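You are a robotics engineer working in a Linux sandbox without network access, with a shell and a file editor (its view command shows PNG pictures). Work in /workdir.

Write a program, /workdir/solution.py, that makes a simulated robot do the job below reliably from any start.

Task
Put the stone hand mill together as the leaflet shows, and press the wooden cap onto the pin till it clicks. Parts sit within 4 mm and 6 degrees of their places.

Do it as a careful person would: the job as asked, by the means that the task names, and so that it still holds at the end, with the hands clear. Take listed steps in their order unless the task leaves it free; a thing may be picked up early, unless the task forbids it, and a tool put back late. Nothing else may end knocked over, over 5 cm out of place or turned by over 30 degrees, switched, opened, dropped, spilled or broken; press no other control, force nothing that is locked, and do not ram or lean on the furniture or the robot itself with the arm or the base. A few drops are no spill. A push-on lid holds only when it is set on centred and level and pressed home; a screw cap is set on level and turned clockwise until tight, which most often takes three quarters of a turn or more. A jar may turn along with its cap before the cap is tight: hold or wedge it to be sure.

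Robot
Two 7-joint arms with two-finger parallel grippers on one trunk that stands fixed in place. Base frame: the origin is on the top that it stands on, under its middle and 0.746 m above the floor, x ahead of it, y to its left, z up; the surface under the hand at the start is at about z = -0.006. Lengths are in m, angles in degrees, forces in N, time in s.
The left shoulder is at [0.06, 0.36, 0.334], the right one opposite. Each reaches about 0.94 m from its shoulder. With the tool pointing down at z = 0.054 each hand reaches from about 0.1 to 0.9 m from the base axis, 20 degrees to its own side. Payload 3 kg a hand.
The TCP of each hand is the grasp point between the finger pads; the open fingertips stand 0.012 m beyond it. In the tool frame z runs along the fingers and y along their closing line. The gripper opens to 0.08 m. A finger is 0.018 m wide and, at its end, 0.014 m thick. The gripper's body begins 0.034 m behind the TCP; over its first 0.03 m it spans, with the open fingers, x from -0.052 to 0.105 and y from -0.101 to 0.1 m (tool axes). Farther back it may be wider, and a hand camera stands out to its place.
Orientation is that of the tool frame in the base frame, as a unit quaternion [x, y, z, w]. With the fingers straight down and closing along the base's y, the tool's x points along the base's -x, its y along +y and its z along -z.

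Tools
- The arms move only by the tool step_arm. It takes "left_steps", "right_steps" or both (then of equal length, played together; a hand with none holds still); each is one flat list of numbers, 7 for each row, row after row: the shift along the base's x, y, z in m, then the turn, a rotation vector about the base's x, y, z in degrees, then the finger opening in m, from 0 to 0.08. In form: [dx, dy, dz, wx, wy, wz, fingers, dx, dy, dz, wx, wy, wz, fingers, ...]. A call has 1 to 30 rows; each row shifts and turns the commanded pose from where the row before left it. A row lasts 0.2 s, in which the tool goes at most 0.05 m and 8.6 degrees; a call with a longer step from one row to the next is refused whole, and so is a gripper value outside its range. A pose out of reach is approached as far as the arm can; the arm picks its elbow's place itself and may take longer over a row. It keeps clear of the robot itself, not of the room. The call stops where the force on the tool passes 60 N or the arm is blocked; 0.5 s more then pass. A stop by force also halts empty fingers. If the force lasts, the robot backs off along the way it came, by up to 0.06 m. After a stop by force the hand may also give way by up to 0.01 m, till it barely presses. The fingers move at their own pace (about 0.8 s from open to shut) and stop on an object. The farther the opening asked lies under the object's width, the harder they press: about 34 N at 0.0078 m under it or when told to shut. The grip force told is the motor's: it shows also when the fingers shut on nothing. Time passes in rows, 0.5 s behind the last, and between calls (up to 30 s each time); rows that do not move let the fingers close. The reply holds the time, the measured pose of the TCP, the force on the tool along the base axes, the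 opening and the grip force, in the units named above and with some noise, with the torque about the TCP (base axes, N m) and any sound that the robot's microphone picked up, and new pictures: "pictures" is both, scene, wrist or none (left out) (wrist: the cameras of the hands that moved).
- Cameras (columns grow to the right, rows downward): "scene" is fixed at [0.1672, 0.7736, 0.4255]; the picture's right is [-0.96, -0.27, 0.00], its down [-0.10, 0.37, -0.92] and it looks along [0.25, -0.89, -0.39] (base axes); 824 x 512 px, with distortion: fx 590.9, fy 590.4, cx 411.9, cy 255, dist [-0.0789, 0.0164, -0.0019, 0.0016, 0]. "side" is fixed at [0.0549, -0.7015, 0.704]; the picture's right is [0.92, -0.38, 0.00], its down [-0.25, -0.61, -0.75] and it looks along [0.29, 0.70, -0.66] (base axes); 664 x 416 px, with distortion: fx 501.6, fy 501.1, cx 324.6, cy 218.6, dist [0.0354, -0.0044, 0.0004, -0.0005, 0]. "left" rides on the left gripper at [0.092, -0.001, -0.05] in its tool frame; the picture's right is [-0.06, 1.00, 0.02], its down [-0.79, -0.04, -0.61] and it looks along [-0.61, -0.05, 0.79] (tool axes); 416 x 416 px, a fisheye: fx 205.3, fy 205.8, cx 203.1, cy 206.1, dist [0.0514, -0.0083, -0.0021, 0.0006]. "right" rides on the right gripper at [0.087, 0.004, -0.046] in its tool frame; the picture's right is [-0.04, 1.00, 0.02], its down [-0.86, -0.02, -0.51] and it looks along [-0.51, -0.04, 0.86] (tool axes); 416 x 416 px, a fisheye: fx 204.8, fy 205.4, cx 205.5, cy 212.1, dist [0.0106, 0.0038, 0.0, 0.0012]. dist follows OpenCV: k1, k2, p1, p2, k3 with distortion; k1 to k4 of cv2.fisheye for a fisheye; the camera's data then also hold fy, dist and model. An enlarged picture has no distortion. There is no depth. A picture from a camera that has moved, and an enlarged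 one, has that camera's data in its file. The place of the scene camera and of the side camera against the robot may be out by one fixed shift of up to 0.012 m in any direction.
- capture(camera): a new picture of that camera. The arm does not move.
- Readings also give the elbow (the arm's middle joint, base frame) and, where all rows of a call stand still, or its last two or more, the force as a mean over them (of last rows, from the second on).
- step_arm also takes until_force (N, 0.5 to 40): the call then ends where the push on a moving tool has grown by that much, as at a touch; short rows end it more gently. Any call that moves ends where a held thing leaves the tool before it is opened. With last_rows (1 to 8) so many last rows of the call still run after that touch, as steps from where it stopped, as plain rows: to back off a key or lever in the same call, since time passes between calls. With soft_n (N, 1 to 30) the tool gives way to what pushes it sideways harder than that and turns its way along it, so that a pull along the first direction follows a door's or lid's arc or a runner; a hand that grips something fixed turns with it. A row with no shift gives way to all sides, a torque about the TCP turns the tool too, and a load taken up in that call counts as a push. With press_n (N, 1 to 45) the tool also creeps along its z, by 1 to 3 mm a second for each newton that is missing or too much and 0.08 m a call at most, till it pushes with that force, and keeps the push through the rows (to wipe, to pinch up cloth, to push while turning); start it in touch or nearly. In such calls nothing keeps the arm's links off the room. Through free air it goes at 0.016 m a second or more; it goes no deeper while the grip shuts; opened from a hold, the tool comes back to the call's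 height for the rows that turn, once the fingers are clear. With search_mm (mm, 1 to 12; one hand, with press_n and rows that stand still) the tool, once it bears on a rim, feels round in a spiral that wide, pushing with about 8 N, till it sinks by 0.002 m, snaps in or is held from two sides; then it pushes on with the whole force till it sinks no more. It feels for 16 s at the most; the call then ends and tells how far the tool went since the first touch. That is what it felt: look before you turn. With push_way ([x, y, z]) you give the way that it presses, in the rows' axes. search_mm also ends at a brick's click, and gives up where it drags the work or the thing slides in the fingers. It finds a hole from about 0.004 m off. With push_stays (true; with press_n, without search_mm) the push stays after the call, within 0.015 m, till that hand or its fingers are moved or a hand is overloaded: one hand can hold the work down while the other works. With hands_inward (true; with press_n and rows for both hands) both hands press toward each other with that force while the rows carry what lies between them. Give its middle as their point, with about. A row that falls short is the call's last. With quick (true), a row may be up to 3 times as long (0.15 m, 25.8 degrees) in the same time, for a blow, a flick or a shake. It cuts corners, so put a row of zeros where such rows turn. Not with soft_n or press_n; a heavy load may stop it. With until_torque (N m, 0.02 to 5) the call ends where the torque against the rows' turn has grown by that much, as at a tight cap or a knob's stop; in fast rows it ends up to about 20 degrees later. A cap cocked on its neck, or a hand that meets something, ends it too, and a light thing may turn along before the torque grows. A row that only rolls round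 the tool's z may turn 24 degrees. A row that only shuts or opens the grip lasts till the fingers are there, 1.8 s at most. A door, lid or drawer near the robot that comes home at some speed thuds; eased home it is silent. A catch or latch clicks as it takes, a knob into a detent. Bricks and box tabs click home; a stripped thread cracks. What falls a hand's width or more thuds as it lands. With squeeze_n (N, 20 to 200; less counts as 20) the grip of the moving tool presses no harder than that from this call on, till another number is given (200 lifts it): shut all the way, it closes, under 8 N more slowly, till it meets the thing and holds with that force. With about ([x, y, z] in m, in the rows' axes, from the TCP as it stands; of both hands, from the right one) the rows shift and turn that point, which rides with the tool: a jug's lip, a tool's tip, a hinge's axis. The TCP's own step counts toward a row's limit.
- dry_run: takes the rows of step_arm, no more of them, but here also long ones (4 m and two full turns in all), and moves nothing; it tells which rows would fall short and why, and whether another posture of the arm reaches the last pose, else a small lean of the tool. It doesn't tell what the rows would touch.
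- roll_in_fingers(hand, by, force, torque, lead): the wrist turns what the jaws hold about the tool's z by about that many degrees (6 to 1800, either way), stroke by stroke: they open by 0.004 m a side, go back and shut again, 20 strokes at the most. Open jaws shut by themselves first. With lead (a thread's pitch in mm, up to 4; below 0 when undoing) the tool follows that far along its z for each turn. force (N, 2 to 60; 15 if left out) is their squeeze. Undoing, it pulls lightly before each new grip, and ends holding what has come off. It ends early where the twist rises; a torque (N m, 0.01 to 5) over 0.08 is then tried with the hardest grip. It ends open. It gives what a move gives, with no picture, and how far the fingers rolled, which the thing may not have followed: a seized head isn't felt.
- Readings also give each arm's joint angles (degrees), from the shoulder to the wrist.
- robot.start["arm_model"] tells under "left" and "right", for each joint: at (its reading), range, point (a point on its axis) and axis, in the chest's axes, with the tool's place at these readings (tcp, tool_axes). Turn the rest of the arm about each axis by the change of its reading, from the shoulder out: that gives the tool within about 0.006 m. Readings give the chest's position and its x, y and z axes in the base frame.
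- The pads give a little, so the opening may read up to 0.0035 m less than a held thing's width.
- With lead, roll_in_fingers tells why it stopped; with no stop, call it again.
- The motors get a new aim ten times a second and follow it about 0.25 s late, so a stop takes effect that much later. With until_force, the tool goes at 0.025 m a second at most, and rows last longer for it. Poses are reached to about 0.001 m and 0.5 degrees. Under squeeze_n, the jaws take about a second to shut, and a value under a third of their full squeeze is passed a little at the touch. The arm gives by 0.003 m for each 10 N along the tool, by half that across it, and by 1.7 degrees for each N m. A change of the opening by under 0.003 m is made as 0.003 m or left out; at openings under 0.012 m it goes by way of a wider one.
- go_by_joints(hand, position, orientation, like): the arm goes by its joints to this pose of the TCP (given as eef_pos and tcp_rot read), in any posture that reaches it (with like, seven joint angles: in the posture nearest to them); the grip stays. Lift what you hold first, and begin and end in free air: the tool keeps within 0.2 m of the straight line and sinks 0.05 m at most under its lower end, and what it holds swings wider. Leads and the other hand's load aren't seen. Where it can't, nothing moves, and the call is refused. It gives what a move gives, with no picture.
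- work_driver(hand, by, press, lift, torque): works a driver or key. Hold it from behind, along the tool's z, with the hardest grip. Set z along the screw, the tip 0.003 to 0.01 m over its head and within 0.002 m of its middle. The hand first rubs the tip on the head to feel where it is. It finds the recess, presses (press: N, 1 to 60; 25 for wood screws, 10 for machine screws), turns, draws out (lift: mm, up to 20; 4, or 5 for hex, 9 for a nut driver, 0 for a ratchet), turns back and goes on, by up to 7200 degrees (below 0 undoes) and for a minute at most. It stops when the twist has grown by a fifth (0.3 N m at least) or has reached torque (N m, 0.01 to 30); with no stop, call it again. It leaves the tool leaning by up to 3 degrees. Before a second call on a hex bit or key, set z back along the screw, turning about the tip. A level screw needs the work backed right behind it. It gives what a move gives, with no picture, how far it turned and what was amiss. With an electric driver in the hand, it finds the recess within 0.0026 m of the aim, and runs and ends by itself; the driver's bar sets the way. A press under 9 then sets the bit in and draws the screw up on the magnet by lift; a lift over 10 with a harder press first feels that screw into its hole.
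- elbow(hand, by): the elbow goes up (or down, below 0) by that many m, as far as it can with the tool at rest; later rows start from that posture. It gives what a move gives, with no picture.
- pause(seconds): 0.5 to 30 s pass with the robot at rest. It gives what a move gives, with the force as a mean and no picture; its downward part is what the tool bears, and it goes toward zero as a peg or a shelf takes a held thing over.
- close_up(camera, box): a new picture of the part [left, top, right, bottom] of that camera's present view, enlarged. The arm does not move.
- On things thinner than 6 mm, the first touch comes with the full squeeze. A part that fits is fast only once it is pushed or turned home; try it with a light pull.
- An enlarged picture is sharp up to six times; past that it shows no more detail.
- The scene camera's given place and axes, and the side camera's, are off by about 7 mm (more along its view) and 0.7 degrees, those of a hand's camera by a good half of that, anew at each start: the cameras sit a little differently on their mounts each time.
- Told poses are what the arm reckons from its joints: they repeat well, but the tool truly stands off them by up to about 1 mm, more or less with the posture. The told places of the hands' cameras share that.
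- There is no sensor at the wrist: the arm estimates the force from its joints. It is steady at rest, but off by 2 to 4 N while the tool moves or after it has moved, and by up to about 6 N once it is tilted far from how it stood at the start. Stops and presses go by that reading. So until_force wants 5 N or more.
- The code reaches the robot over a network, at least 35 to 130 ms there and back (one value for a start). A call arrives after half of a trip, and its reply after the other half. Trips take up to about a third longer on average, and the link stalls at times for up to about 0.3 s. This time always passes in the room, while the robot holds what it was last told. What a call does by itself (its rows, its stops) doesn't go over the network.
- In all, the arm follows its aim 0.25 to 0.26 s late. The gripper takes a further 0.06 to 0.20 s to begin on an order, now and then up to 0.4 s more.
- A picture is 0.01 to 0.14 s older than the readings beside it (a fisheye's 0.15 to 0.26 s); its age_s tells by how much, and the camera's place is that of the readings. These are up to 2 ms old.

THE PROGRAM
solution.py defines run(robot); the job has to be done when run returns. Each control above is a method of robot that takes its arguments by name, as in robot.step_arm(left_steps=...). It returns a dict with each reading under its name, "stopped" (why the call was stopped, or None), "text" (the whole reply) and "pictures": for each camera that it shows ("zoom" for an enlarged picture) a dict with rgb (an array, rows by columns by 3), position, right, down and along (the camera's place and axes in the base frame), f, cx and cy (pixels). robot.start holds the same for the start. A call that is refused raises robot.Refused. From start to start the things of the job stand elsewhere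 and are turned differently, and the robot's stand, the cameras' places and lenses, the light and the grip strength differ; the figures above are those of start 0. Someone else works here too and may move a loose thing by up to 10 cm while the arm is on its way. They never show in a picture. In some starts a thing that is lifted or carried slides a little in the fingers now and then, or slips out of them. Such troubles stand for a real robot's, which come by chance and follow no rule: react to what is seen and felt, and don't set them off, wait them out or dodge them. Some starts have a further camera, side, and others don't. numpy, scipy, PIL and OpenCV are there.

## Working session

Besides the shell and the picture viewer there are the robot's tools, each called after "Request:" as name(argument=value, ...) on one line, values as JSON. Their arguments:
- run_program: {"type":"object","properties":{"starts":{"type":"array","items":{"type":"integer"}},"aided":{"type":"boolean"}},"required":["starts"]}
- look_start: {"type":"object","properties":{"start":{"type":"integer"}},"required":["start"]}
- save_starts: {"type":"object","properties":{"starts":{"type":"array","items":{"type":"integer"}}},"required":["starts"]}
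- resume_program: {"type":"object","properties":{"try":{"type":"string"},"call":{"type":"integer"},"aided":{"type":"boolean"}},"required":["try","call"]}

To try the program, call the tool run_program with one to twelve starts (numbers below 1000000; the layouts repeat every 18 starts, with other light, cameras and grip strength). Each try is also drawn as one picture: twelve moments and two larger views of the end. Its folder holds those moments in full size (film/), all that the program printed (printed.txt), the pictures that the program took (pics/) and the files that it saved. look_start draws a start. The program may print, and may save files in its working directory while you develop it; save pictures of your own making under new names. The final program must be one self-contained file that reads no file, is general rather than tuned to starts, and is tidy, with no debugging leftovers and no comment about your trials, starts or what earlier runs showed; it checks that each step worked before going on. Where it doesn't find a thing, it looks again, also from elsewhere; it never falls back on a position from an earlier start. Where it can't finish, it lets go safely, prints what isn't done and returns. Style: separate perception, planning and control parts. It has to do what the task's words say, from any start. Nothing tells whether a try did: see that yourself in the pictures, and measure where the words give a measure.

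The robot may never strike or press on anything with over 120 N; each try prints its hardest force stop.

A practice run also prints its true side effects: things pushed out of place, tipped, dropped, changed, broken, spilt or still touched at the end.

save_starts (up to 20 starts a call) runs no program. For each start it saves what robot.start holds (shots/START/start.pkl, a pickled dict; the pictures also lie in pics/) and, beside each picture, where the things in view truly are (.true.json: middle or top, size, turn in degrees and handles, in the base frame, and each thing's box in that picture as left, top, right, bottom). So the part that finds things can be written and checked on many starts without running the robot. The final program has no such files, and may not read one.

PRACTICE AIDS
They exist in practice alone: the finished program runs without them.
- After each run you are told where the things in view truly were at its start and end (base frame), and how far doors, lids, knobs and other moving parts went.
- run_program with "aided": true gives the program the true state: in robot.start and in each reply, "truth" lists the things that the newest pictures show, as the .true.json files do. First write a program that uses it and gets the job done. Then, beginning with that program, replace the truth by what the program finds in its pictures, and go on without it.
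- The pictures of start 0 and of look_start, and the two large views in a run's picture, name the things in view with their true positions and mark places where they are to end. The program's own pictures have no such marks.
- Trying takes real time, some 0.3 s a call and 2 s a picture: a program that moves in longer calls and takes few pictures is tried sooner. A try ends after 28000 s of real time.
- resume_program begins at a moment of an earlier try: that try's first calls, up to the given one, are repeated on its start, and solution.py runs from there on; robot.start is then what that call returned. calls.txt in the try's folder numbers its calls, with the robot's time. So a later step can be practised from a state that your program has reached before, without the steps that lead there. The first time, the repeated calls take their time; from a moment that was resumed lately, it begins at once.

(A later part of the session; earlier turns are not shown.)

View /workdir/tmp/m.png

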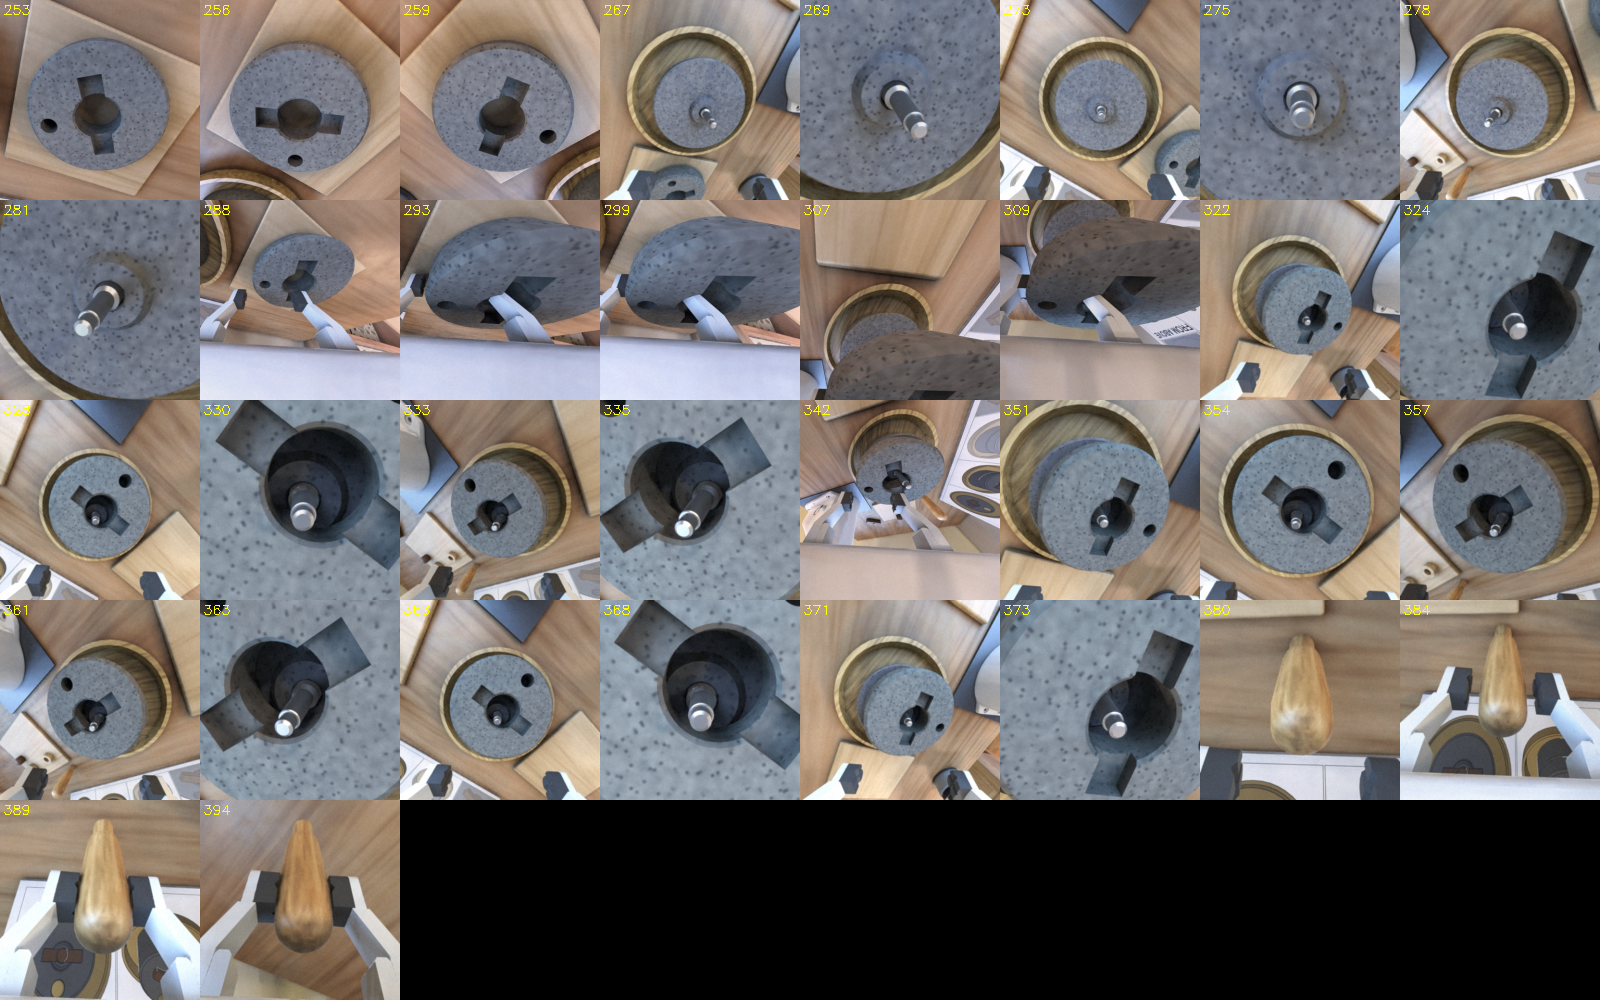

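```bash
cd /workdir && cat src/f_task.py
```

```text
class Fitter:
    """Picks the parts up and puts them in their places."""

    def __init__(self, crew):
        self.crew, self.scene = crew, crew.scene
        self.alarms = []

    def go(self, arm, goal, sink):
        if not self.crew.travel(arm, goal, sink):
            arm.give_up(goal, f"the {arm.side} arm cannot get to its work")

    def choose(self, thing):
        """The best move for the part to which, and through which, its arm finds a way."""
        for _ in range(12):
            plan = next_move(self.scene, self.crew.limbs, thing) or clearing_move(self.scene, self.crew.limbs, thing)
            if plan is None:
                break
            arm, fingers = self.crew.arms[plan.side], finger_points(round(plan.grip.opening, 3))
            there = crossing(self.scene, arm.limb, arm.posture, plan.grip.tool, fingers)
            loaded = np.concatenate([fingers, to_local(plan.grip.tool, plan.grip.held.surface())])
            if there and crossing(self.scene, arm.limb, there[-1], plan.end, loaded):
                return plan
            arm.limb.barred.append(plan.end if there else plan.grip.tool)
        raise Trouble(f"there is no way to take hold of the {thing.kind}")

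    def recheck(self, thing, view, obstacles, tolerance=np.inf):
        """The thing as one picture shows it. An alarm that a close look has proved false is not raised again."""
        seen = track(thing, view, obstacles)
        if seen.score > 0.4 and length(seen.middle - thing.middle) < tolerance:
            return seen
        if any(length(thing.middle - place) < 1.5 * MM for place in self.alarms):
            return thing
        self.alarms.append(thing.middle)
        raise Trouble(f"the {thing.kind} seems to have moved")

    def confirm(self, arm, thing, tolerance):
        """Check that the part still lies in its place, as far as it can be seen from where the hand is."""
        view, others = arm.look(thing.surface(), 0.012), self.scene.others(thing.kind)
        if len(visible_outline(thing, view, others)[0]) < 30:
            return thing
        return self.recheck(thing, view, others, tolerance)

    def grasp(self, arm, thing, grip):
        hold, settling = inverse(thing.pose) @ grip.tool, inverse(thing.pose) @ grip.held.pose
        tips = apply(grip.tool, finger_points(round(grip.opening, 3)))[:, 2].min()
        height = thing.surface()[:, 2].max() + 0.012 - tips
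        arm.set_fingers(grip.opening)
        self.go(arm, shift(height * Z) @ grip.tool, height)
        thing = self.confirm(arm, thing, 6 * MM)
        arm.glide(shift(height * Z) @ thing.pose @ hold)
        arm.creep([thing.pose @ hold])
        if not arm.is_at(thing.pose @ hold, 2.5 * MM):
            arm.give_up(grip.tool, f"the fingers did not get down beside the {thing.kind}")
        thing = self.confirm(arm, thing, 3 * MM)
        arm.set_fingers(0)
        if not 0.6 < arm.gap / grip.width < 1.5:
            arm.set_fingers(grip.opening)
            arm.give_up(grip.tool, f"the fingers did not close on the {thing.kind}")
        arm.load, arm.load_gap = thing.at(inverse(arm.pose) @ thing.pose @ settling), arm.gap

    def lift(self, arm):
        """Lift the gripped part a little and look at it; one that hangs badly goes straight down again."""
        start, load = arm.command, arm.load
        arm.rise(0.008, TOUCH_SPEED)
        arm.rise(0.022)
        del self.scene.things[load.kind]
        if not self.sees_load(arm) or length(arm.load.middle - load.middle) > 0.012 or arm.gap < 0.8 * arm.load_gap:
            self.lower(arm, start)
            raise Trouble(f"the {load.kind} did not sit well in the fingers")

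    def sees_load(self, arm):
        """See how the part sits in the fingers. Tells whether it could be made out."""
        view = arm.look(apply(arm.pose, arm.load.surface()), 0.008)
        held = find_held(arm.load.moved(arm.pose), view, self.scene.others())
        if held.score > FAINT:
            arm.load = held.moved(inverse(arm.pose))
        return held.score > FAINT

    def release(self, arm):
        """Open the fingers a little and draw them up clear of the part."""
        thing, arm.load = arm.load.moved(arm.pose), None
        self.scene.add(thing)
        if thing.kind == "stone":
            arm.opening = arm.gap + 3.5 * MM
            arm.play([shift(MM * away_from(thing, arm.pose)) @ arm.command] * 4)
        else:
            arm.set_fingers(arm.gap + 10 * MM)
        tips = apply(arm.pose, finger_points(round(arm.gap, 3)))[:, 2].min()
        arm.rise(0.012, 2 * TOUCH_SPEED)
        arm.rise(max(thing.surface()[:, 2].max() - tips, 0.02))

    def lower(self, arm, tool):
        """Let the held part down, till it touches or the hand is at the pose, and let it go."""
        arm.creep([tool], 20 if arm.load.kind == "stone" else 6)
        self.release(arm)

    def set_down(self, arm, goal):
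        """Put the held part down on the table."""
        self.go(arm, shift(HOVER * Z) @ goal.pose @ inverse(arm.load.pose), HOVER)
        if self.sees_load(arm):
            arm.glide(shift(0.012 * Z) @ goal.pose @ inverse(arm.load.pose))
        self.lower(arm, goal.pose @ inverse(arm.load.pose))

    def put_away(self, arm):
        """Get rid of the held part: on a free spot of the table, or else on whatever lies below it."""
        self.sees_load(arm)
        held = levelled(arm.load.moved(arm.pose))
        goals = resting_poses([held], list(free_spots(self.scene, {arm.side: arm.limb}, held))[:4])
        tools = [goal.pose @ inverse(arm.load.pose) for goal in goals]
        costs = [posture_cost(arm.limb, tool) + crowding_cost(self.scene, arm.limb, tool, arm.gap + 0.01, goal)
                 for goal, tool in zip(goals, tools)]
        for i in np.argsort(costs)[:10]:
            if costs[i] < np.inf and self.crew.travel(arm, shift(HOVER * Z) @ tools[i], HOVER):
                self.set_down(arm, goals[i])
                return
        self.lower(arm, shift((self.scene.table - apply(arm.pose, arm.carried())[:, 2].min()) * Z) @ arm.command)

    def sight(self, arm, kind):
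        """Measure, past the held part, the things that are to take it."""
        scene = self.scene
        held = arm.load.moved(arm.pose)
        for name in TAKERS[kind]:
            thing = scene.things[name]
            if name == "pin":
                view = arm.look(thing.on_axis(PIN_SHOULDER)[None], 0.022)
            else:
                view = arm.look(thing.surface(), 0.004)
            scene.add(self.recheck(thing, view, [held, *scene.others(name)]))

    def way_in(self, arm, goal):
        """The tool poses that lead the held part from just above its first touch to its place."""
        stroke, short = STROKES[goal.kind].way, STROKES[goal.kind].short
        tool = goal.pose @ inverse(arm.load.pose)
        up = goal.mm * Z
        if goal.kind == "stone":
            aside = 10.5 * MM * away_from(goal, tool)
            offsets = [aside + (stroke + 3) * up, aside + short * up]
        elif goal.kind in ("bridge", "cap"):
            to_tip = (self.scene.things["pin"].on_axis(PIN_LENGTH) - goal.middle) * (X + Y)
            offsets = [to_tip + (stroke + 3) * up, to_tip + (stroke - 7) * up]
            offsets += [(SLOT_DEPTH + 3) * up, short * up] if goal.kind == "bridge" else []
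        else:
            offsets = [(stroke + 3) * up, short * up]
        return [shift(offset) @ tool for offset in offsets]

    def insert(self, arm, goal):
        """Lead the held part into its place and let it go; where it catches, look again and feel for the way."""
        kind, stroke = goal.kind, STROKES[goal.kind]
        variant = inverse(self.scene.seat(kind)) @ goal.pose
        for _ in range(4):
            pose = lookout(self.scene, arm.limb, self.way_in(arm, goal)[0], arm.load, arm.gap)
            self.go(arm, pose, 0.015 + stroke.way * MM)
            self.sight(arm, kind)
            if not self.sees_load(arm):
                raise Trouble(f"the {kind} cannot be made out in the fingers")
            goal = goal.at(self.scene.seat(kind) @ variant)
            entry, *way = self.way_in(arm, goal)
            arm.glide(entry)
            arm.creep(way, stroke.force)
            if kind != "stone" and arm.pose[2, 3] - way[-1][2, 3] > stroke.allowance * MM:
                arm.stay(3, press_n=8, search_mm=4, push_way=[0, 0, -1])
                arm.creep([shift(min(way[-1][2, 3] - arm.pose[2, 3], 0) * Z) @ arm.command], 6)
            if arm.pose[2, 3] - way[-1][2, 3] < stroke.allowance * MM:
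                self.release(arm)
                return
            arm.rise(entry[2, 3] - arm.pose[2, 3] + 5 * MM)
        raise Trouble(f"the {kind} does not go into its place")

    def centre_stone(self, arm, goal):
        """The stone was set on off centre, to leave room for the finger beside the pin: ease it down over the boss."""
        tool = goal.pose @ inverse(arm.load.pose)
        aside, outward = (arm.load.moved(arm.pose).middle - goal.middle) * (X + Y), MM * away_from(goal, tool)
        above = (BOSS_HEIGHT - BED_HEIGHT + 2) * goal.mm * Z
        arm.creep([shift(offset) @ tool for offset in (aside + above, 4 * outward + above, 0.8 * outward)], 25)
        self.release(arm)

    def drag(self, arm, plan):
        """Draw a part out of a tight spot under a fingertip."""
        arm.set_fingers(plan.grip.opening)
        self.go(arm, shift(0.015 * Z) @ plan.grip.tool, 0.02)
        arm.limb.barred.append(plan.grip.tool)
        if arm.creep([shift(-6 * MM * Z) @ plan.grip.tool], 6):
            raise Trouble(f"the fingers did not meet the {plan.goal.kind}")
        end = shift(origin(plan.end) - origin(plan.grip.tool)) @ arm.command
        arm.follow([end], TOUCH_SPEED, press_n=6, push_way=[0, 0, -1])
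        self.scene.add(plan.goal)
        arm.rise(0.03)

    def carry_out(self, plan):
        """Take a part to the mill, or else to a place on the table where it lies more handily."""
        arm, thing = self.crew.arms[plan.side], self.scene.things[plan.goal.kind]
        seated = plan.goal.moved(shift(-STROKES[thing.kind].short * thing.mm * Z))
        if plan.is_drag:
            self.drag(arm, plan)
            return
        self.grasp(arm, thing, plan.grip)
        if thing.kind == "stone" and self.scene.is_round_pin(thing):
            self.centre_stone(arm, seated)
        elif plan.final:
            self.lift(arm)
            self.insert(arm, seated)
        else:
            self.lift(arm)
            self.set_down(arm, plan.goal)

    def press_cap(self):
        """Press the cap home with shut fingers, harder and harder till it clicks."""
        cap = self.scene.things["cap"]
        top = cap.on_axis(cap.shape.height)
        for arm, twist in itertools.product(self.crew.nearest_first(top), (0, 50, -50)):
            tool = shift(top + FINGERTIP * Z) @ turn((arm.limb.bearing(top) + twist) * Z) @ FINGERS_DOWN
            arm.set_fingers(0)
            if self.crew.travel(arm, shift(8 * MM * Z) @ tool, 0.02):
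                break
        else:
            raise Trouble("no hand can get above the cap")
        if arm.creep([shift(-0.012 * Z) @ tool]):
            raise Trouble("the fingers did not meet the cap")
        for force in (18, 32, 45):
            arm.stay(6, press_n=force)
            if self.crew.heard_click():
                break
        else:
            arm.follow([shift(-3 * MM * Z) @ arm.command], TOUCH_SPEED / 4, until_force=7)
        arm.rise(0.03)


class Job:
    """Takes the leaflet's steps in their order and sees that each has worked before the next."""

    MOST_ROUNDS, MOST_TROUBLES = 60, 16

    def __init__(self, robot):
        self.crew = Crew(robot)
        self.scene, self.scout, self.fitter = self.crew.scene, Scout(self.crew), Fitter(self.crew)
        self.setbacks = Trouble, robot.Refused
        self.stock_taken = self.cap_pressed = self.in_doubt = False
        self.handled = None

    def open_steps(self):
        return [kind for kind in SEATS if not self.scene.is_seated(kind) or (kind == "cap" and not self.cap_pressed)]

    def free_hands(self):
        for arm in self.crew.arms.values():
            if arm.load:
                self.fitter.put_away(arm)

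    def advance(self, kind):
        """Make the next move for a part and look at what has come of it."""
        plan = self.fitter.choose(self.scene.things[kind])
        self.handled = plan.goal.kind
        self.fitter.carry_out(plan)
        if plan.final:
            self.scout.review()
        else:
            self.scout.locate(self.handled)

    def do_step(self, kind):
        if not self.stock_taken:
            self.crew.raise_hands()
            self.scout.take_stock()
            self.stock_taken, self.in_doubt = True, False
        if self.in_doubt or kind not in self.scene.things:
            self.free_hands()
            self.crew.raise_hands()
            for part in self.open_steps():
                if part in (kind, self.handled):
                    self.scout.locate(part)
            self.scout.review()
            self.in_doubt = False
        elif kind == "cap" and self.scene.is_capped():
            self.fitter.press_cap()
            self.cap_pressed = True
            self.scout.review()
        else:
            self.advance(kind)

    def assemble(self):
        troubles = 0
        for _ in range(self.MOST_ROUNDS):
            if not self.open_steps() or troubles == self.MOST_TROUBLES:
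                return
            try:
                self.do_step(self.open_steps()[0])
            except self.setbacks as trouble:
                print(f"Trouble: {trouble}.")
                self.in_doubt = True
                troubles += 1

    def withdraw(self):
        try:
            self.free_hands()
            for arm in self.crew.arms.values():
                self.crew.park(arm)
        except self.setbacks as trouble:
            print(f"Trouble: {trouble}.")

    def report(self):
        for kind in self.open_steps():
            print(f"Not done: the {kind} is not home.")
        if self.cap_pressed and not self.crew.heard_click():
            print("Not done: the cap was not heard to click.")
        elif not self.open_steps():
            print("The mill is assembled.")


def run(robot):
    job = Job(robot)
    job.assemble()
    job.withdraw()
    job.report()
```

```bash
cd /workdir && sed -n 1,400p src/d_planning.py
```

```text
# ======================================================================================
# Planning
# ======================================================================================

UPPER_ARM, FOREARM, ELBOW_OFFSET, WRIST_LENGTH, WRIST_OFFSET = 0.316, 0.384, 0.0825, 0.207, 0.088
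COLUMN_RADIUS, PLINTH_HEIGHT, SHOULDER_RADIUS = 0.078, 0.17, 0.065
SELF_MARGIN, HAND_MARGIN = 0.024, 0.019
TRAVEL_HEIGHT, SHORT_HOP, ELBOW_ROOM = 0.125, 0.1, 0.22
WAY_DOWN = (0.14, 0.07, 0)
WORK_HALF_WIDTH = 0.57
MOST_LEAN = 72

# The costs above which a whole move, and a grip, are taken only if nothing else will do.
AWKWARD, SHAKY = 24, 9

# The parts in the leaflet's order, each with the part that carries it and its place on that part.
SEATS = {
    "pin": ("base", (0, 0, BORE_FLOOR)),
    "stone": ("base", (0, 0, BED_HEIGHT)),
    "bridge": ("stone", (0, 0, STONE_HEIGHT - SLOT_DEPTH)),
    "cap": ("base", (0, 0, BORE_FLOOR + PIN_SHOULDER)),
    "handle": ("stone", (0, HANDLE_OFFSET, STONE_HEIGHT - HANDLE_HOLE_DEPTH)),
}
MOST_SKEW = {"pin": 6, "stone": 1.5, "bridge": 4, "cap": 10, "handle": 5}
TAKERS = {"pin": ["base"], "stone": ["base"], "bridge": ["stone", "pin"], "cap": ["pin"], "handle": ["stone"]}


@dataclass(frozen=True)
class Stroke:
    """How a part goes in (mm): its way from the first touch, how short of home it is let go,
    how much shorter it may stop, and the push (N) that ends the stroke."""
    way: float
    short: float
    allowance: float
    force: float = 8


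STROKES = {"pin": Stroke(24, 0.5, 12), "stone": Stroke(47.6, 6, 3, force=18), "bridge": Stroke(27.6, 3.5, 3),
           "cap": Stroke(9, 0, 5), "handle": Stroke(HANDLE_HOLE_DEPTH, 0.5, 10)}


def signed_angle(a, b, about):
    return np.degrees(np.arctan2(dot(np.cross(a, b), about), dot(a, b)))


def barrier(value, easy, limit):
    """A cost that grows from zero at easy to four at the limit, and is infinite beyond it."""
    part = np.maximum((value - easy) / (limit - easy), 0)
    return np.where(part <= 1, 4 * part ** 2, np.inf)


def corner(a, b, opposite):
    """A triangle's angle (rad) between its sides a and b."""
    return np.arccos(np.clip((a * a + b * b - opposite ** 2) / (2 * a * b), -1, 1))


def away_from(thing, tool):
    """The level direction from a thing's middle to the hand."""
    return unit((origin(tool) - thing.middle) * (X + Y))


def is_among(pose, poses):
    """Whether the pose is much like one of the others."""
    return any(length((origin(pose) - origin(other)) / [1, 1, 4]) < 0.03 and length(turn_between(pose, other)) < 10
               for other in poses)


def mast_distance(points):
    """The distances to the mast, which stands on a wide foot between the arms and leans back."""
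    radius = np.interp(points[:, 2], (0.1, 0.15), (0.08, 0.02 + SELF_MARGIN))
    return length(points[:, :2] + np.outer(points[:, 2], (0.15, 0))) - radius


class Limb:
    """How an arm moves and what room its hand takes up. A posture is a row of seven joint angles.

    barred lists the poses that the arm has failed to get to."""

    def __init__(self, shoulder, model, camera):
        self.shoulder, self.camera = shoulder, camera
        self.signs = np.where(np.arange(7) % 2, 1, np.sign(model["axis"][0][2]))
        low, high = model["range"][6]
        self.rolls = self.signs[6] * np.arange(low + 12, high - 12, 4)
        self.hand, self.wrist = hand_points(), wrist_points() * [1, self.signs[0], 1]
        self.camera_body = camera_points(origin(camera.told_mount))
        self.barred = []

    def bearing(self, point):
        return heading(point - self.shoulder)

    def tool(self, posture):
        links = [self.shoulder, 0 * Z, 0 * Z, (ELBOW_OFFSET, 0, UPPER_ARM), (-ELBOW_OFFSET, 0, FOREARM), 0 * Z,
                 (-WRIST_OFFSET, 0, WRIST_LENGTH)]
        pose = np.eye(4)
        for link, angle, joint in zip(links, posture * self.signs, (Z, Y, Z, Y, Z, Y, Z)):
            pose = pose @ shift(link) @ turn(angle * joint)
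        return pose

    def postures(self, tool, heights):
        """Rough postures and their strain, for the pose raised by each height and for each roll of the hand."""
        roll = np.radians(self.rolls)[:, None]
        hinge = np.sin(roll) * tool[:3, 0] + np.cos(roll) * tool[:3, 1]
        wrist = (origin(tool) - self.shoulder - WRIST_LENGTH * axis(tool) + np.array(heights)[:, None, None] * Z
                 + WRIST_OFFSET * (np.cos(roll) * tool[:3, 0] - np.sin(roll) * tool[:3, 1]))
        reach, ahead = length(wrist)[..., None], unit(wrist)
        upper, fore = np.hypot(UPPER_ARM, ELBOW_OFFSET), np.hypot(FOREARM, ELBOW_OFFSET)
        rise = corner(upper, reach, fore) + np.arctan(ELBOW_OFFSET / UPPER_ARM)
        fall = corner(fore, reach, upper) + np.arctan(ELBOW_OFFSET / FOREARM)

        # The elbow has to swing round the line to the wrist till the forearm stands square to the hinge.
        normal = np.cross(ahead, hinge)
        aside = dot(ahead, hinge) / np.tan(fall) / np.maximum(length(normal)[..., None], 1e-6)
        normal, aside = unit(normal), np.clip(aside, -1, 1)
        elbow = aside * np.cross(normal, ahead) + np.sqrt(1 - aside ** 2) * normal * np.sign(normal[..., 2:])
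        elbow_axis, forearm = np.cross(elbow, ahead), np.cos(fall) * ahead - np.sin(fall) * elbow

        out = length(wrist[..., :2])[..., None]
        bend = np.degrees(rise + fall)
        twist, flex = signed_angle(elbow_axis, hinge, forearm), signed_angle(forearm, axis(tool), hinge)
        bearing = np.degrees(np.arctan2(wrist[..., 1:2], wrist[..., :1]))
        stoop = np.degrees(np.arctan2(out, wrist[..., 2:]) - rise)
        strain = (barrier(np.abs(elbow_axis[..., 2:]), 0, 0.3) + barrier(np.abs(aside), 0.8, 0.99)
                  + barrier(bend, 163, 172) + barrier(bend, 125, 45) + barrier(out, 0.23, 0.198)
                  + barrier(np.abs(twist), 0, 152) + barrier(flex, -8, -26) + (roll / 2.5) ** 2)
        angles = np.broadcast_arrays(bearing, stoop, 0, bend, twist, flex, self.rolls[:, None])
        return np.concatenate(angles, -1) * self.signs, strain[..., 0]

    def stances(self, tool, heights):
        """The easiest rough postures for the pose, raised by each height in turn, and their strain."""
        postures, strain = self.postures(tool, heights)
        best = strain.max(0).argmin()
        return postures[:, best], np.inf if is_among(tool, self.barred) else strain[:, best].max()

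    def stance(self, tool, heights=(0,)):
        """The same for the last height alone."""
        postures, strain = self.stances(tool, heights)
        return postures[-1], strain

    def settle(self, tool, near, same_roll):
        """The posture that reaches the pose exactly and lies nearest to the given one."""
        def errors(posture):
            pose = self.tool(posture)
            return [*(origin(pose) - origin(tool)) / MM, *turn_between(tool, pose) * 4,
                    *(posture - near) * [0.01, 0.01, 0.01, 0.01, 0.01, 0.01, 0.01 + 0.1 * same_roll]]
        return least_squares(errors, near, method="lm", xtol=1e-4).x

    def body(self, posture):
        """Points on the hand (less its fingers), its camera and the wrist, in the tool frame."""
        flex, roll = (posture * self.signs)[5:]
        wrist = turn(-roll * Z) @ shift([WRIST_OFFSET, 0, -WRIST_LENGTH]) @ turn(-flex * Y)
        return np.concatenate([self.hand, self.camera_body, apply(wrist, self.wrist)])

    def aim(self, target, distance, twist, pitch, line):
        """The tool pose whose camera has the target at this distance along a line of sight of its own."""
        pose = turn(self.bearing(target) * Z) @ turn(pitch * Y) @ turn(twist * Z) @ FINGERS_DOWN
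        return shift(target - apply(pose @ self.camera.mount, unit(line) * distance)) @ pose


class Scene:
    """What is known of the table and the things on it.

    dead_ends lists poses of parts from which no hand could take them further."""

    def __init__(self, shoulders, midline):
        self.columns = np.array(shoulders)[:, :2]
        self.things, self.dead_ends = {}, []
        self.table, self.scale, self.midline = 0.0, 1.0, midline

    @property
    def free_height(self):
        """The height above which only things that are already known can be met."""
        return self.table + (TRAVEL_HEIGHT if "leaflet" in self.things else SHAPES["leaflet"].height * MM + 0.03)

    @property
    def far_edge(self):
        """The leaflet stands at the back of the table; a wall may follow right behind it."""
        leaflet = self.things.get("leaflet")
        return leaflet.pose[0, 3] + leaflet.shape.high[0] * MM if leaflet else 0.7

    def add(self, *things):
        self.things.update((thing.kind, thing) for thing in things)

    def others(self, *kinds):
        return [thing for kind, thing in self.things.items() if kind not in kinds]

    def column_distance(self, points):
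        return np.minimum(*(np.hypot(points[:, 0] - x, points[:, 1] - y) for x, y in self.columns)) - COLUMN_RADIUS

    def leeway(self, points):
        """The distances from the points to the table's edges, the robot's columns and its mast."""
        to_columns = self.column_distance(points) - SELF_MARGIN / 2 * (points[:, 2] < PLINTH_HEIGHT)
        return np.min([self.far_edge - points[:, 0], WORK_HALF_WIDTH - np.abs(points[:, 1] - self.midline),
                       to_columns, mast_distance(points)], 0)

    def clearance(self, points, *ignored, enough=0.03):
        """The least distance from the points to the table, to what bounds it and to the things."""
        least = min(enough, points[:, 2].min() - self.table, self.leeway(points).min())
        for thing in self.others(*ignored):
            near = points[length(points - thing.middle) < thing.extent + least]
            least = thing.distance(near).min(initial=least)
        return least

    def spots(self, levels=(0,)):
        """A grid over the work area, at these heights above the table (nominal millimetres)."""
        grid = lattice(np.arange(CELL, self.far_edge - CELL, CELL),
                       self.midline + span_of(WORK_HALF_WIDTH - CELL / 2, CELL),
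                       self.table + np.array(levels) * self.scale * MM)
        return grid[self.column_distance(grid) > 0]

    def resting_spots(self):
        """Where a loose part may rest: on the table, on a board, or on the mill."""
        base = self.things["base"]
        high = self.spots((BORE_FLOOR, BED_HEIGHT, BED_HEIGHT + STONE_HEIGHT - 4, BORE_FLOOR + PIN_SHOULDER))
        return np.concatenate([self.spots((0, BOARD_SIZE[2])), high[length((high - base.middle)[:, :2]) < 0.11]])

    def is_over_bed(self, thing):
        return length((thing.middle - self.things["base"].middle)[:2]) < STONE_RADIUS * self.scale * MM

    def is_round_pin(self, stone):
        return length(origin(stone.pose) - origin(self.seat("stone"))) < EYE_RADIUS * stone.mm

    def seat(self, kind):
        """The pose that a part has in the finished mill."""
        carrier, place = SEATS[kind]
        return self.things[carrier].pose @ shift(np.array(place) * self.scale * MM)

    def is_seated(self, kind):
        if kind not in self.things or SEATS[kind][0] not in self.things:
            return False
        thing = self.things[kind]
        goal = thing.at(self.seat(kind))
        skew = thing.tilt
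        if kind == "bridge":
            skew = min(angle_between(sign * thing.pose[:3, 0], goal.pose[:3, 0]) for sign in (1, -1))
        return length((thing.middle - goal.middle) / [4, 4, 3]) < MM and skew < MOST_SKEW[kind]

    def is_capped(self):
        """Whether the cap sits on the pin's tip, pressed home or not."""
        cap = self.things.get("cap")
        if cap is None:
            return False
        offset = origin(cap.pose) - origin(self.seat("cap"))
        return length(offset[:2]) < 4 * MM and abs(offset[2]) < 12 * MM and cap.tilt < 15

    def seated_poses(self, thing):
        if thing.kind == "bridge":
            turns = [0 * Z, 180 * Z, 180 * X, 180 * Y]
        elif thing.kind == "stone" and self.is_round_pin(thing):
            turns = [(heading(thing.pose[:3, 0]) - heading(self.seat("stone")[:3, 0])) * Z]
        else:
            turns = [angle * Z for angle in range(0, 360, 15)]
        seated = thing.at(self.seat(thing.kind))
        return [seated.moved(turn_about(seated.middle, seated.pose[:3, :3] @ degrees)) for degrees in turns]


def arm_clearance(scene, limb, tool, posture, *ignored):
    """The room round the hand, its camera and the wrist, less the margin that the robot keeps from itself."""
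    body = apply(tool, limb.body(posture))
    other_shoulder = limb.shoulder * [1, -1, 1] + np.outer([-1, 0, 1], SHOULDER_RADIUS * Y)
    return min(scene.clearance(body, *ignored), scene.column_distance(apply(tool, limb.hand)).min() - HAND_MARGIN,
               length(body[:, None] - other_shoulder).min() - SHOULDER_RADIUS - SELF_MARGIN / 2)


def joint_line(postures, step):
    """Postures on the way through the given ones, between which no big joint turns by more than the step."""
    for start, end in zip(postures, postures[1:]):
        count = int(np.abs((end - start) / [1, 1, 1, 1, 2, 2, 2]).max() / step) + 1
        yield from np.linspace(start, end, count + 1)[1:]


def crossing(scene, limb, posture, goal, carried, sink=0.0, low=False):
    """Postures that lead over the things, from straight above the hand to straight above the goal.

    carried are the points of the fingers and their load, in the tool frame; sink tells how much
    lower than the goal the hand is to go later. A low way stays near the table where there is ample room.
    Gives None if there is no such way."""
    def room(posture):
        tool = limb.tool(posture)
        return min(arm_clearance(scene, limb, tool, posture), scene.clearance(apply(tool, carried)),
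                   np.inf if low else apply(tool, points)[:, 2].min() - scene.free_height + 0.022)

    def ways(first, last):
        yield [first, last]
        halfway = limb.tool((first + last) / 2)
        inward = (origin(start) + origin(goal)) / 2 - origin(halfway) - 0.04 * X
        via = limb.settle(shift(inward * (X + Y)) @ halfway, (first + last) / 2, False)
        if limb.stance(limb.tool(via))[1] < np.inf:
            yield [first, via, last]

    start, points = limb.tool(posture), np.concatenate([limb.hand, limb.camera_body, carried])
    for level in range(-3 if low else 0, 10):
        floor = scene.free_height + 0.025 * level
        up, down = (max(floor - apply(pose, points)[:, 2].min(), 0) for pose in (start, goal))
        (_, at_goal, above), strain = limb.stances(goal, (-sink, 0, down))
        if strain == np.inf or arm_clearance(scene, limb, goal, at_goal) < 0:
            break
        first = limb.settle(shift(up * Z) @ start, posture, False)
        last = limb.settle(shift(down * Z) @ goal, above, True)
        needed = 0.02 if level < 0 else min(room(first) - 2 * MM, room(last) - 2 * MM, 0.012)
        for way in ways(first, last):
            if all(room(between) > needed for between in joint_line(way, 3)):
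                return way
    return None


def viewpoints(scene, limb, target, distance, twist, pitch, rise):
    """Poses above the things to look at the target from; those most like the wish come first.

    rise tells how far above the picture's middle the target is to appear."""
    changes = lattice((1, 1.2, 1.45, 1.75), range(-40, 41, 8), (0, 0.35, -0.35, 0.7, -0.7))
    for factor, change, aside in sorted(changes, key=lambda change: np.abs(change) @ (30, 1, 50)):
        pose = limb.aim(target, factor * distance, twist, np.clip(pitch + change, -35, 48), Z + aside * X - rise * Y)
        posture, strain = limb.stance(pose)
        lowest = apply(pose, np.concatenate([limb.body(posture), finger_points(WIDE_OPEN)]))[:, 2].min()
        if strain < 3 and lowest > scene.free_height and arm_clearance(scene, limb, pose, posture) > 0.02:
            yield pose


def lookout(scene, limb, entry, load, gap):
    """A pose above the entry and to one side of it, from which the load hides little of what is to take it."""
    def merit(pose):
        view, held = limb.camera.preview(pose, gap), load.moved(pose)
        posture, strain = limb.stance(pose)
        if strain == np.inf or arm_clearance(scene, limb, pose, posture) < 5 * MM:
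            return -np.inf
        shares = [view.shows(landmarks(scene.things[name], load.kind), [held, *scene.others(name)]).mean()
                  for name in TAKERS[load.kind]]
        return min(shares) - length(origin(pose) - origin(entry)) / 0.1

    offsets = [apply(turn(angle * Z), distance * X) for distance in (0.012, 0.025, 0.04) for angle in range(0, 360, 45)]
    return max((shift(offset + 0.012 * Z) @ entry for offset in [0 * Z, *offsets]), key=merit)


def landmarks(taker, kind):
    """Points on a thing that have to be in view when a part of this kind is fitted to it."""
    centre, radius = {"base": (BOSS_HEIGHT * Z, 12), "pin": ((PIN_LENGTH - 6) * Z, 5),
                      "stone": (STONE_HEIGHT * Z, 30)}[taker.kind]
    if kind == "handle":
        centre, radius = centre + HANDLE_OFFSET * Y, HANDLE_HOLE_RADIUS
    elif kind == "stone":
        centre, radius = BED_HEIGHT * Z, STONE_RADIUS
    return apply(taker.pose, ring(centre, radius) * taker.mm)


@dataclass(frozen=True, eq=False)
class Grip:
    """A tool pose in which the fingers close on a part, and the part as it lies once they have closed."""
    tool: np.ndarray
    held: Thing
    width: float
    opening: float
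    cost: float


@dataclass(frozen=True, eq=False)
class Plan:
    """A move of a part by one hand, into its seat (final) or to another place."""
    side: str
    grip: Grip
    goal: Thing
    cost: float
    final: bool = False

    @property
    def is_drag(self):
        return self.grip.width == 0

    @property
    def end(self):
        return self.goal.pose @ inverse(self.grip.held.pose) @ self.grip.tool


# How much wider than a part the fingers stand as they come down round it: as a rule, and in a tight spot.
PLAY, TIGHT_PLAY = 12 * MM, 5 * MM

# Where a round part may be pinched: the height and the diameter there (mm), and what that costs.
WAISTS = {"pin": [(46, 10, 0), (52, 10, 0.5), (38, 10, 2), (20, 14, 3), (8, 14, 4), (58, 10, 5), (1, 14, 7)],
          "cap": [(9, 26, 0), (12, 26, 0.5)],
          "handle": [(70, 27, 0), (62, 27, 0.5), (48, 25, 2), (80, 26, 3), (34, 24, 4.5), (12, 16, 7)]}

# Where on a pad the part may bear (along the tool's x and z, in mm), and what that costs.
PAD_CONTACTS = [(0, 1, 0), (0, 6, 0.3), (0, 8, 0.6), (4, 8, 1.2), (-4, 8, 1.2), (6, 9, 3), (-6, 9, 3)]


def closing_on(line, up=Z):
    """The most nearly upright tool orientation that closes along the line."""
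    pose = np.eye(4)
    across = unit(np.cross(up, line))
    pose[:3, :3] = np.column_stack([across, line, np.cross(across, line)])
    return pose


def stone_grips(scene, stone):
    """One finger goes into the eye and one against the rim, clear of the slots.

    To bear the stone the fingers have to reach far down its wall; beside the pin only their tips have room."""
    wall, top = (STONE_RADIUS - EYE_RADIUS) * stone.mm + 2 * MM, stone.on_axis(STONE_HEIGHT)
    depth, opening, to_pin = min(STONE_HEIGHT * stone.mm - 4 * MM, 26 * MM), wall + PLAY, 0 * Z
    if scene.is_round_pin(stone):
        depth, opening = np.interp(stone.scale, (0.93, 1.05), (8.5, 10)) * MM, wall + 4 * MM
```

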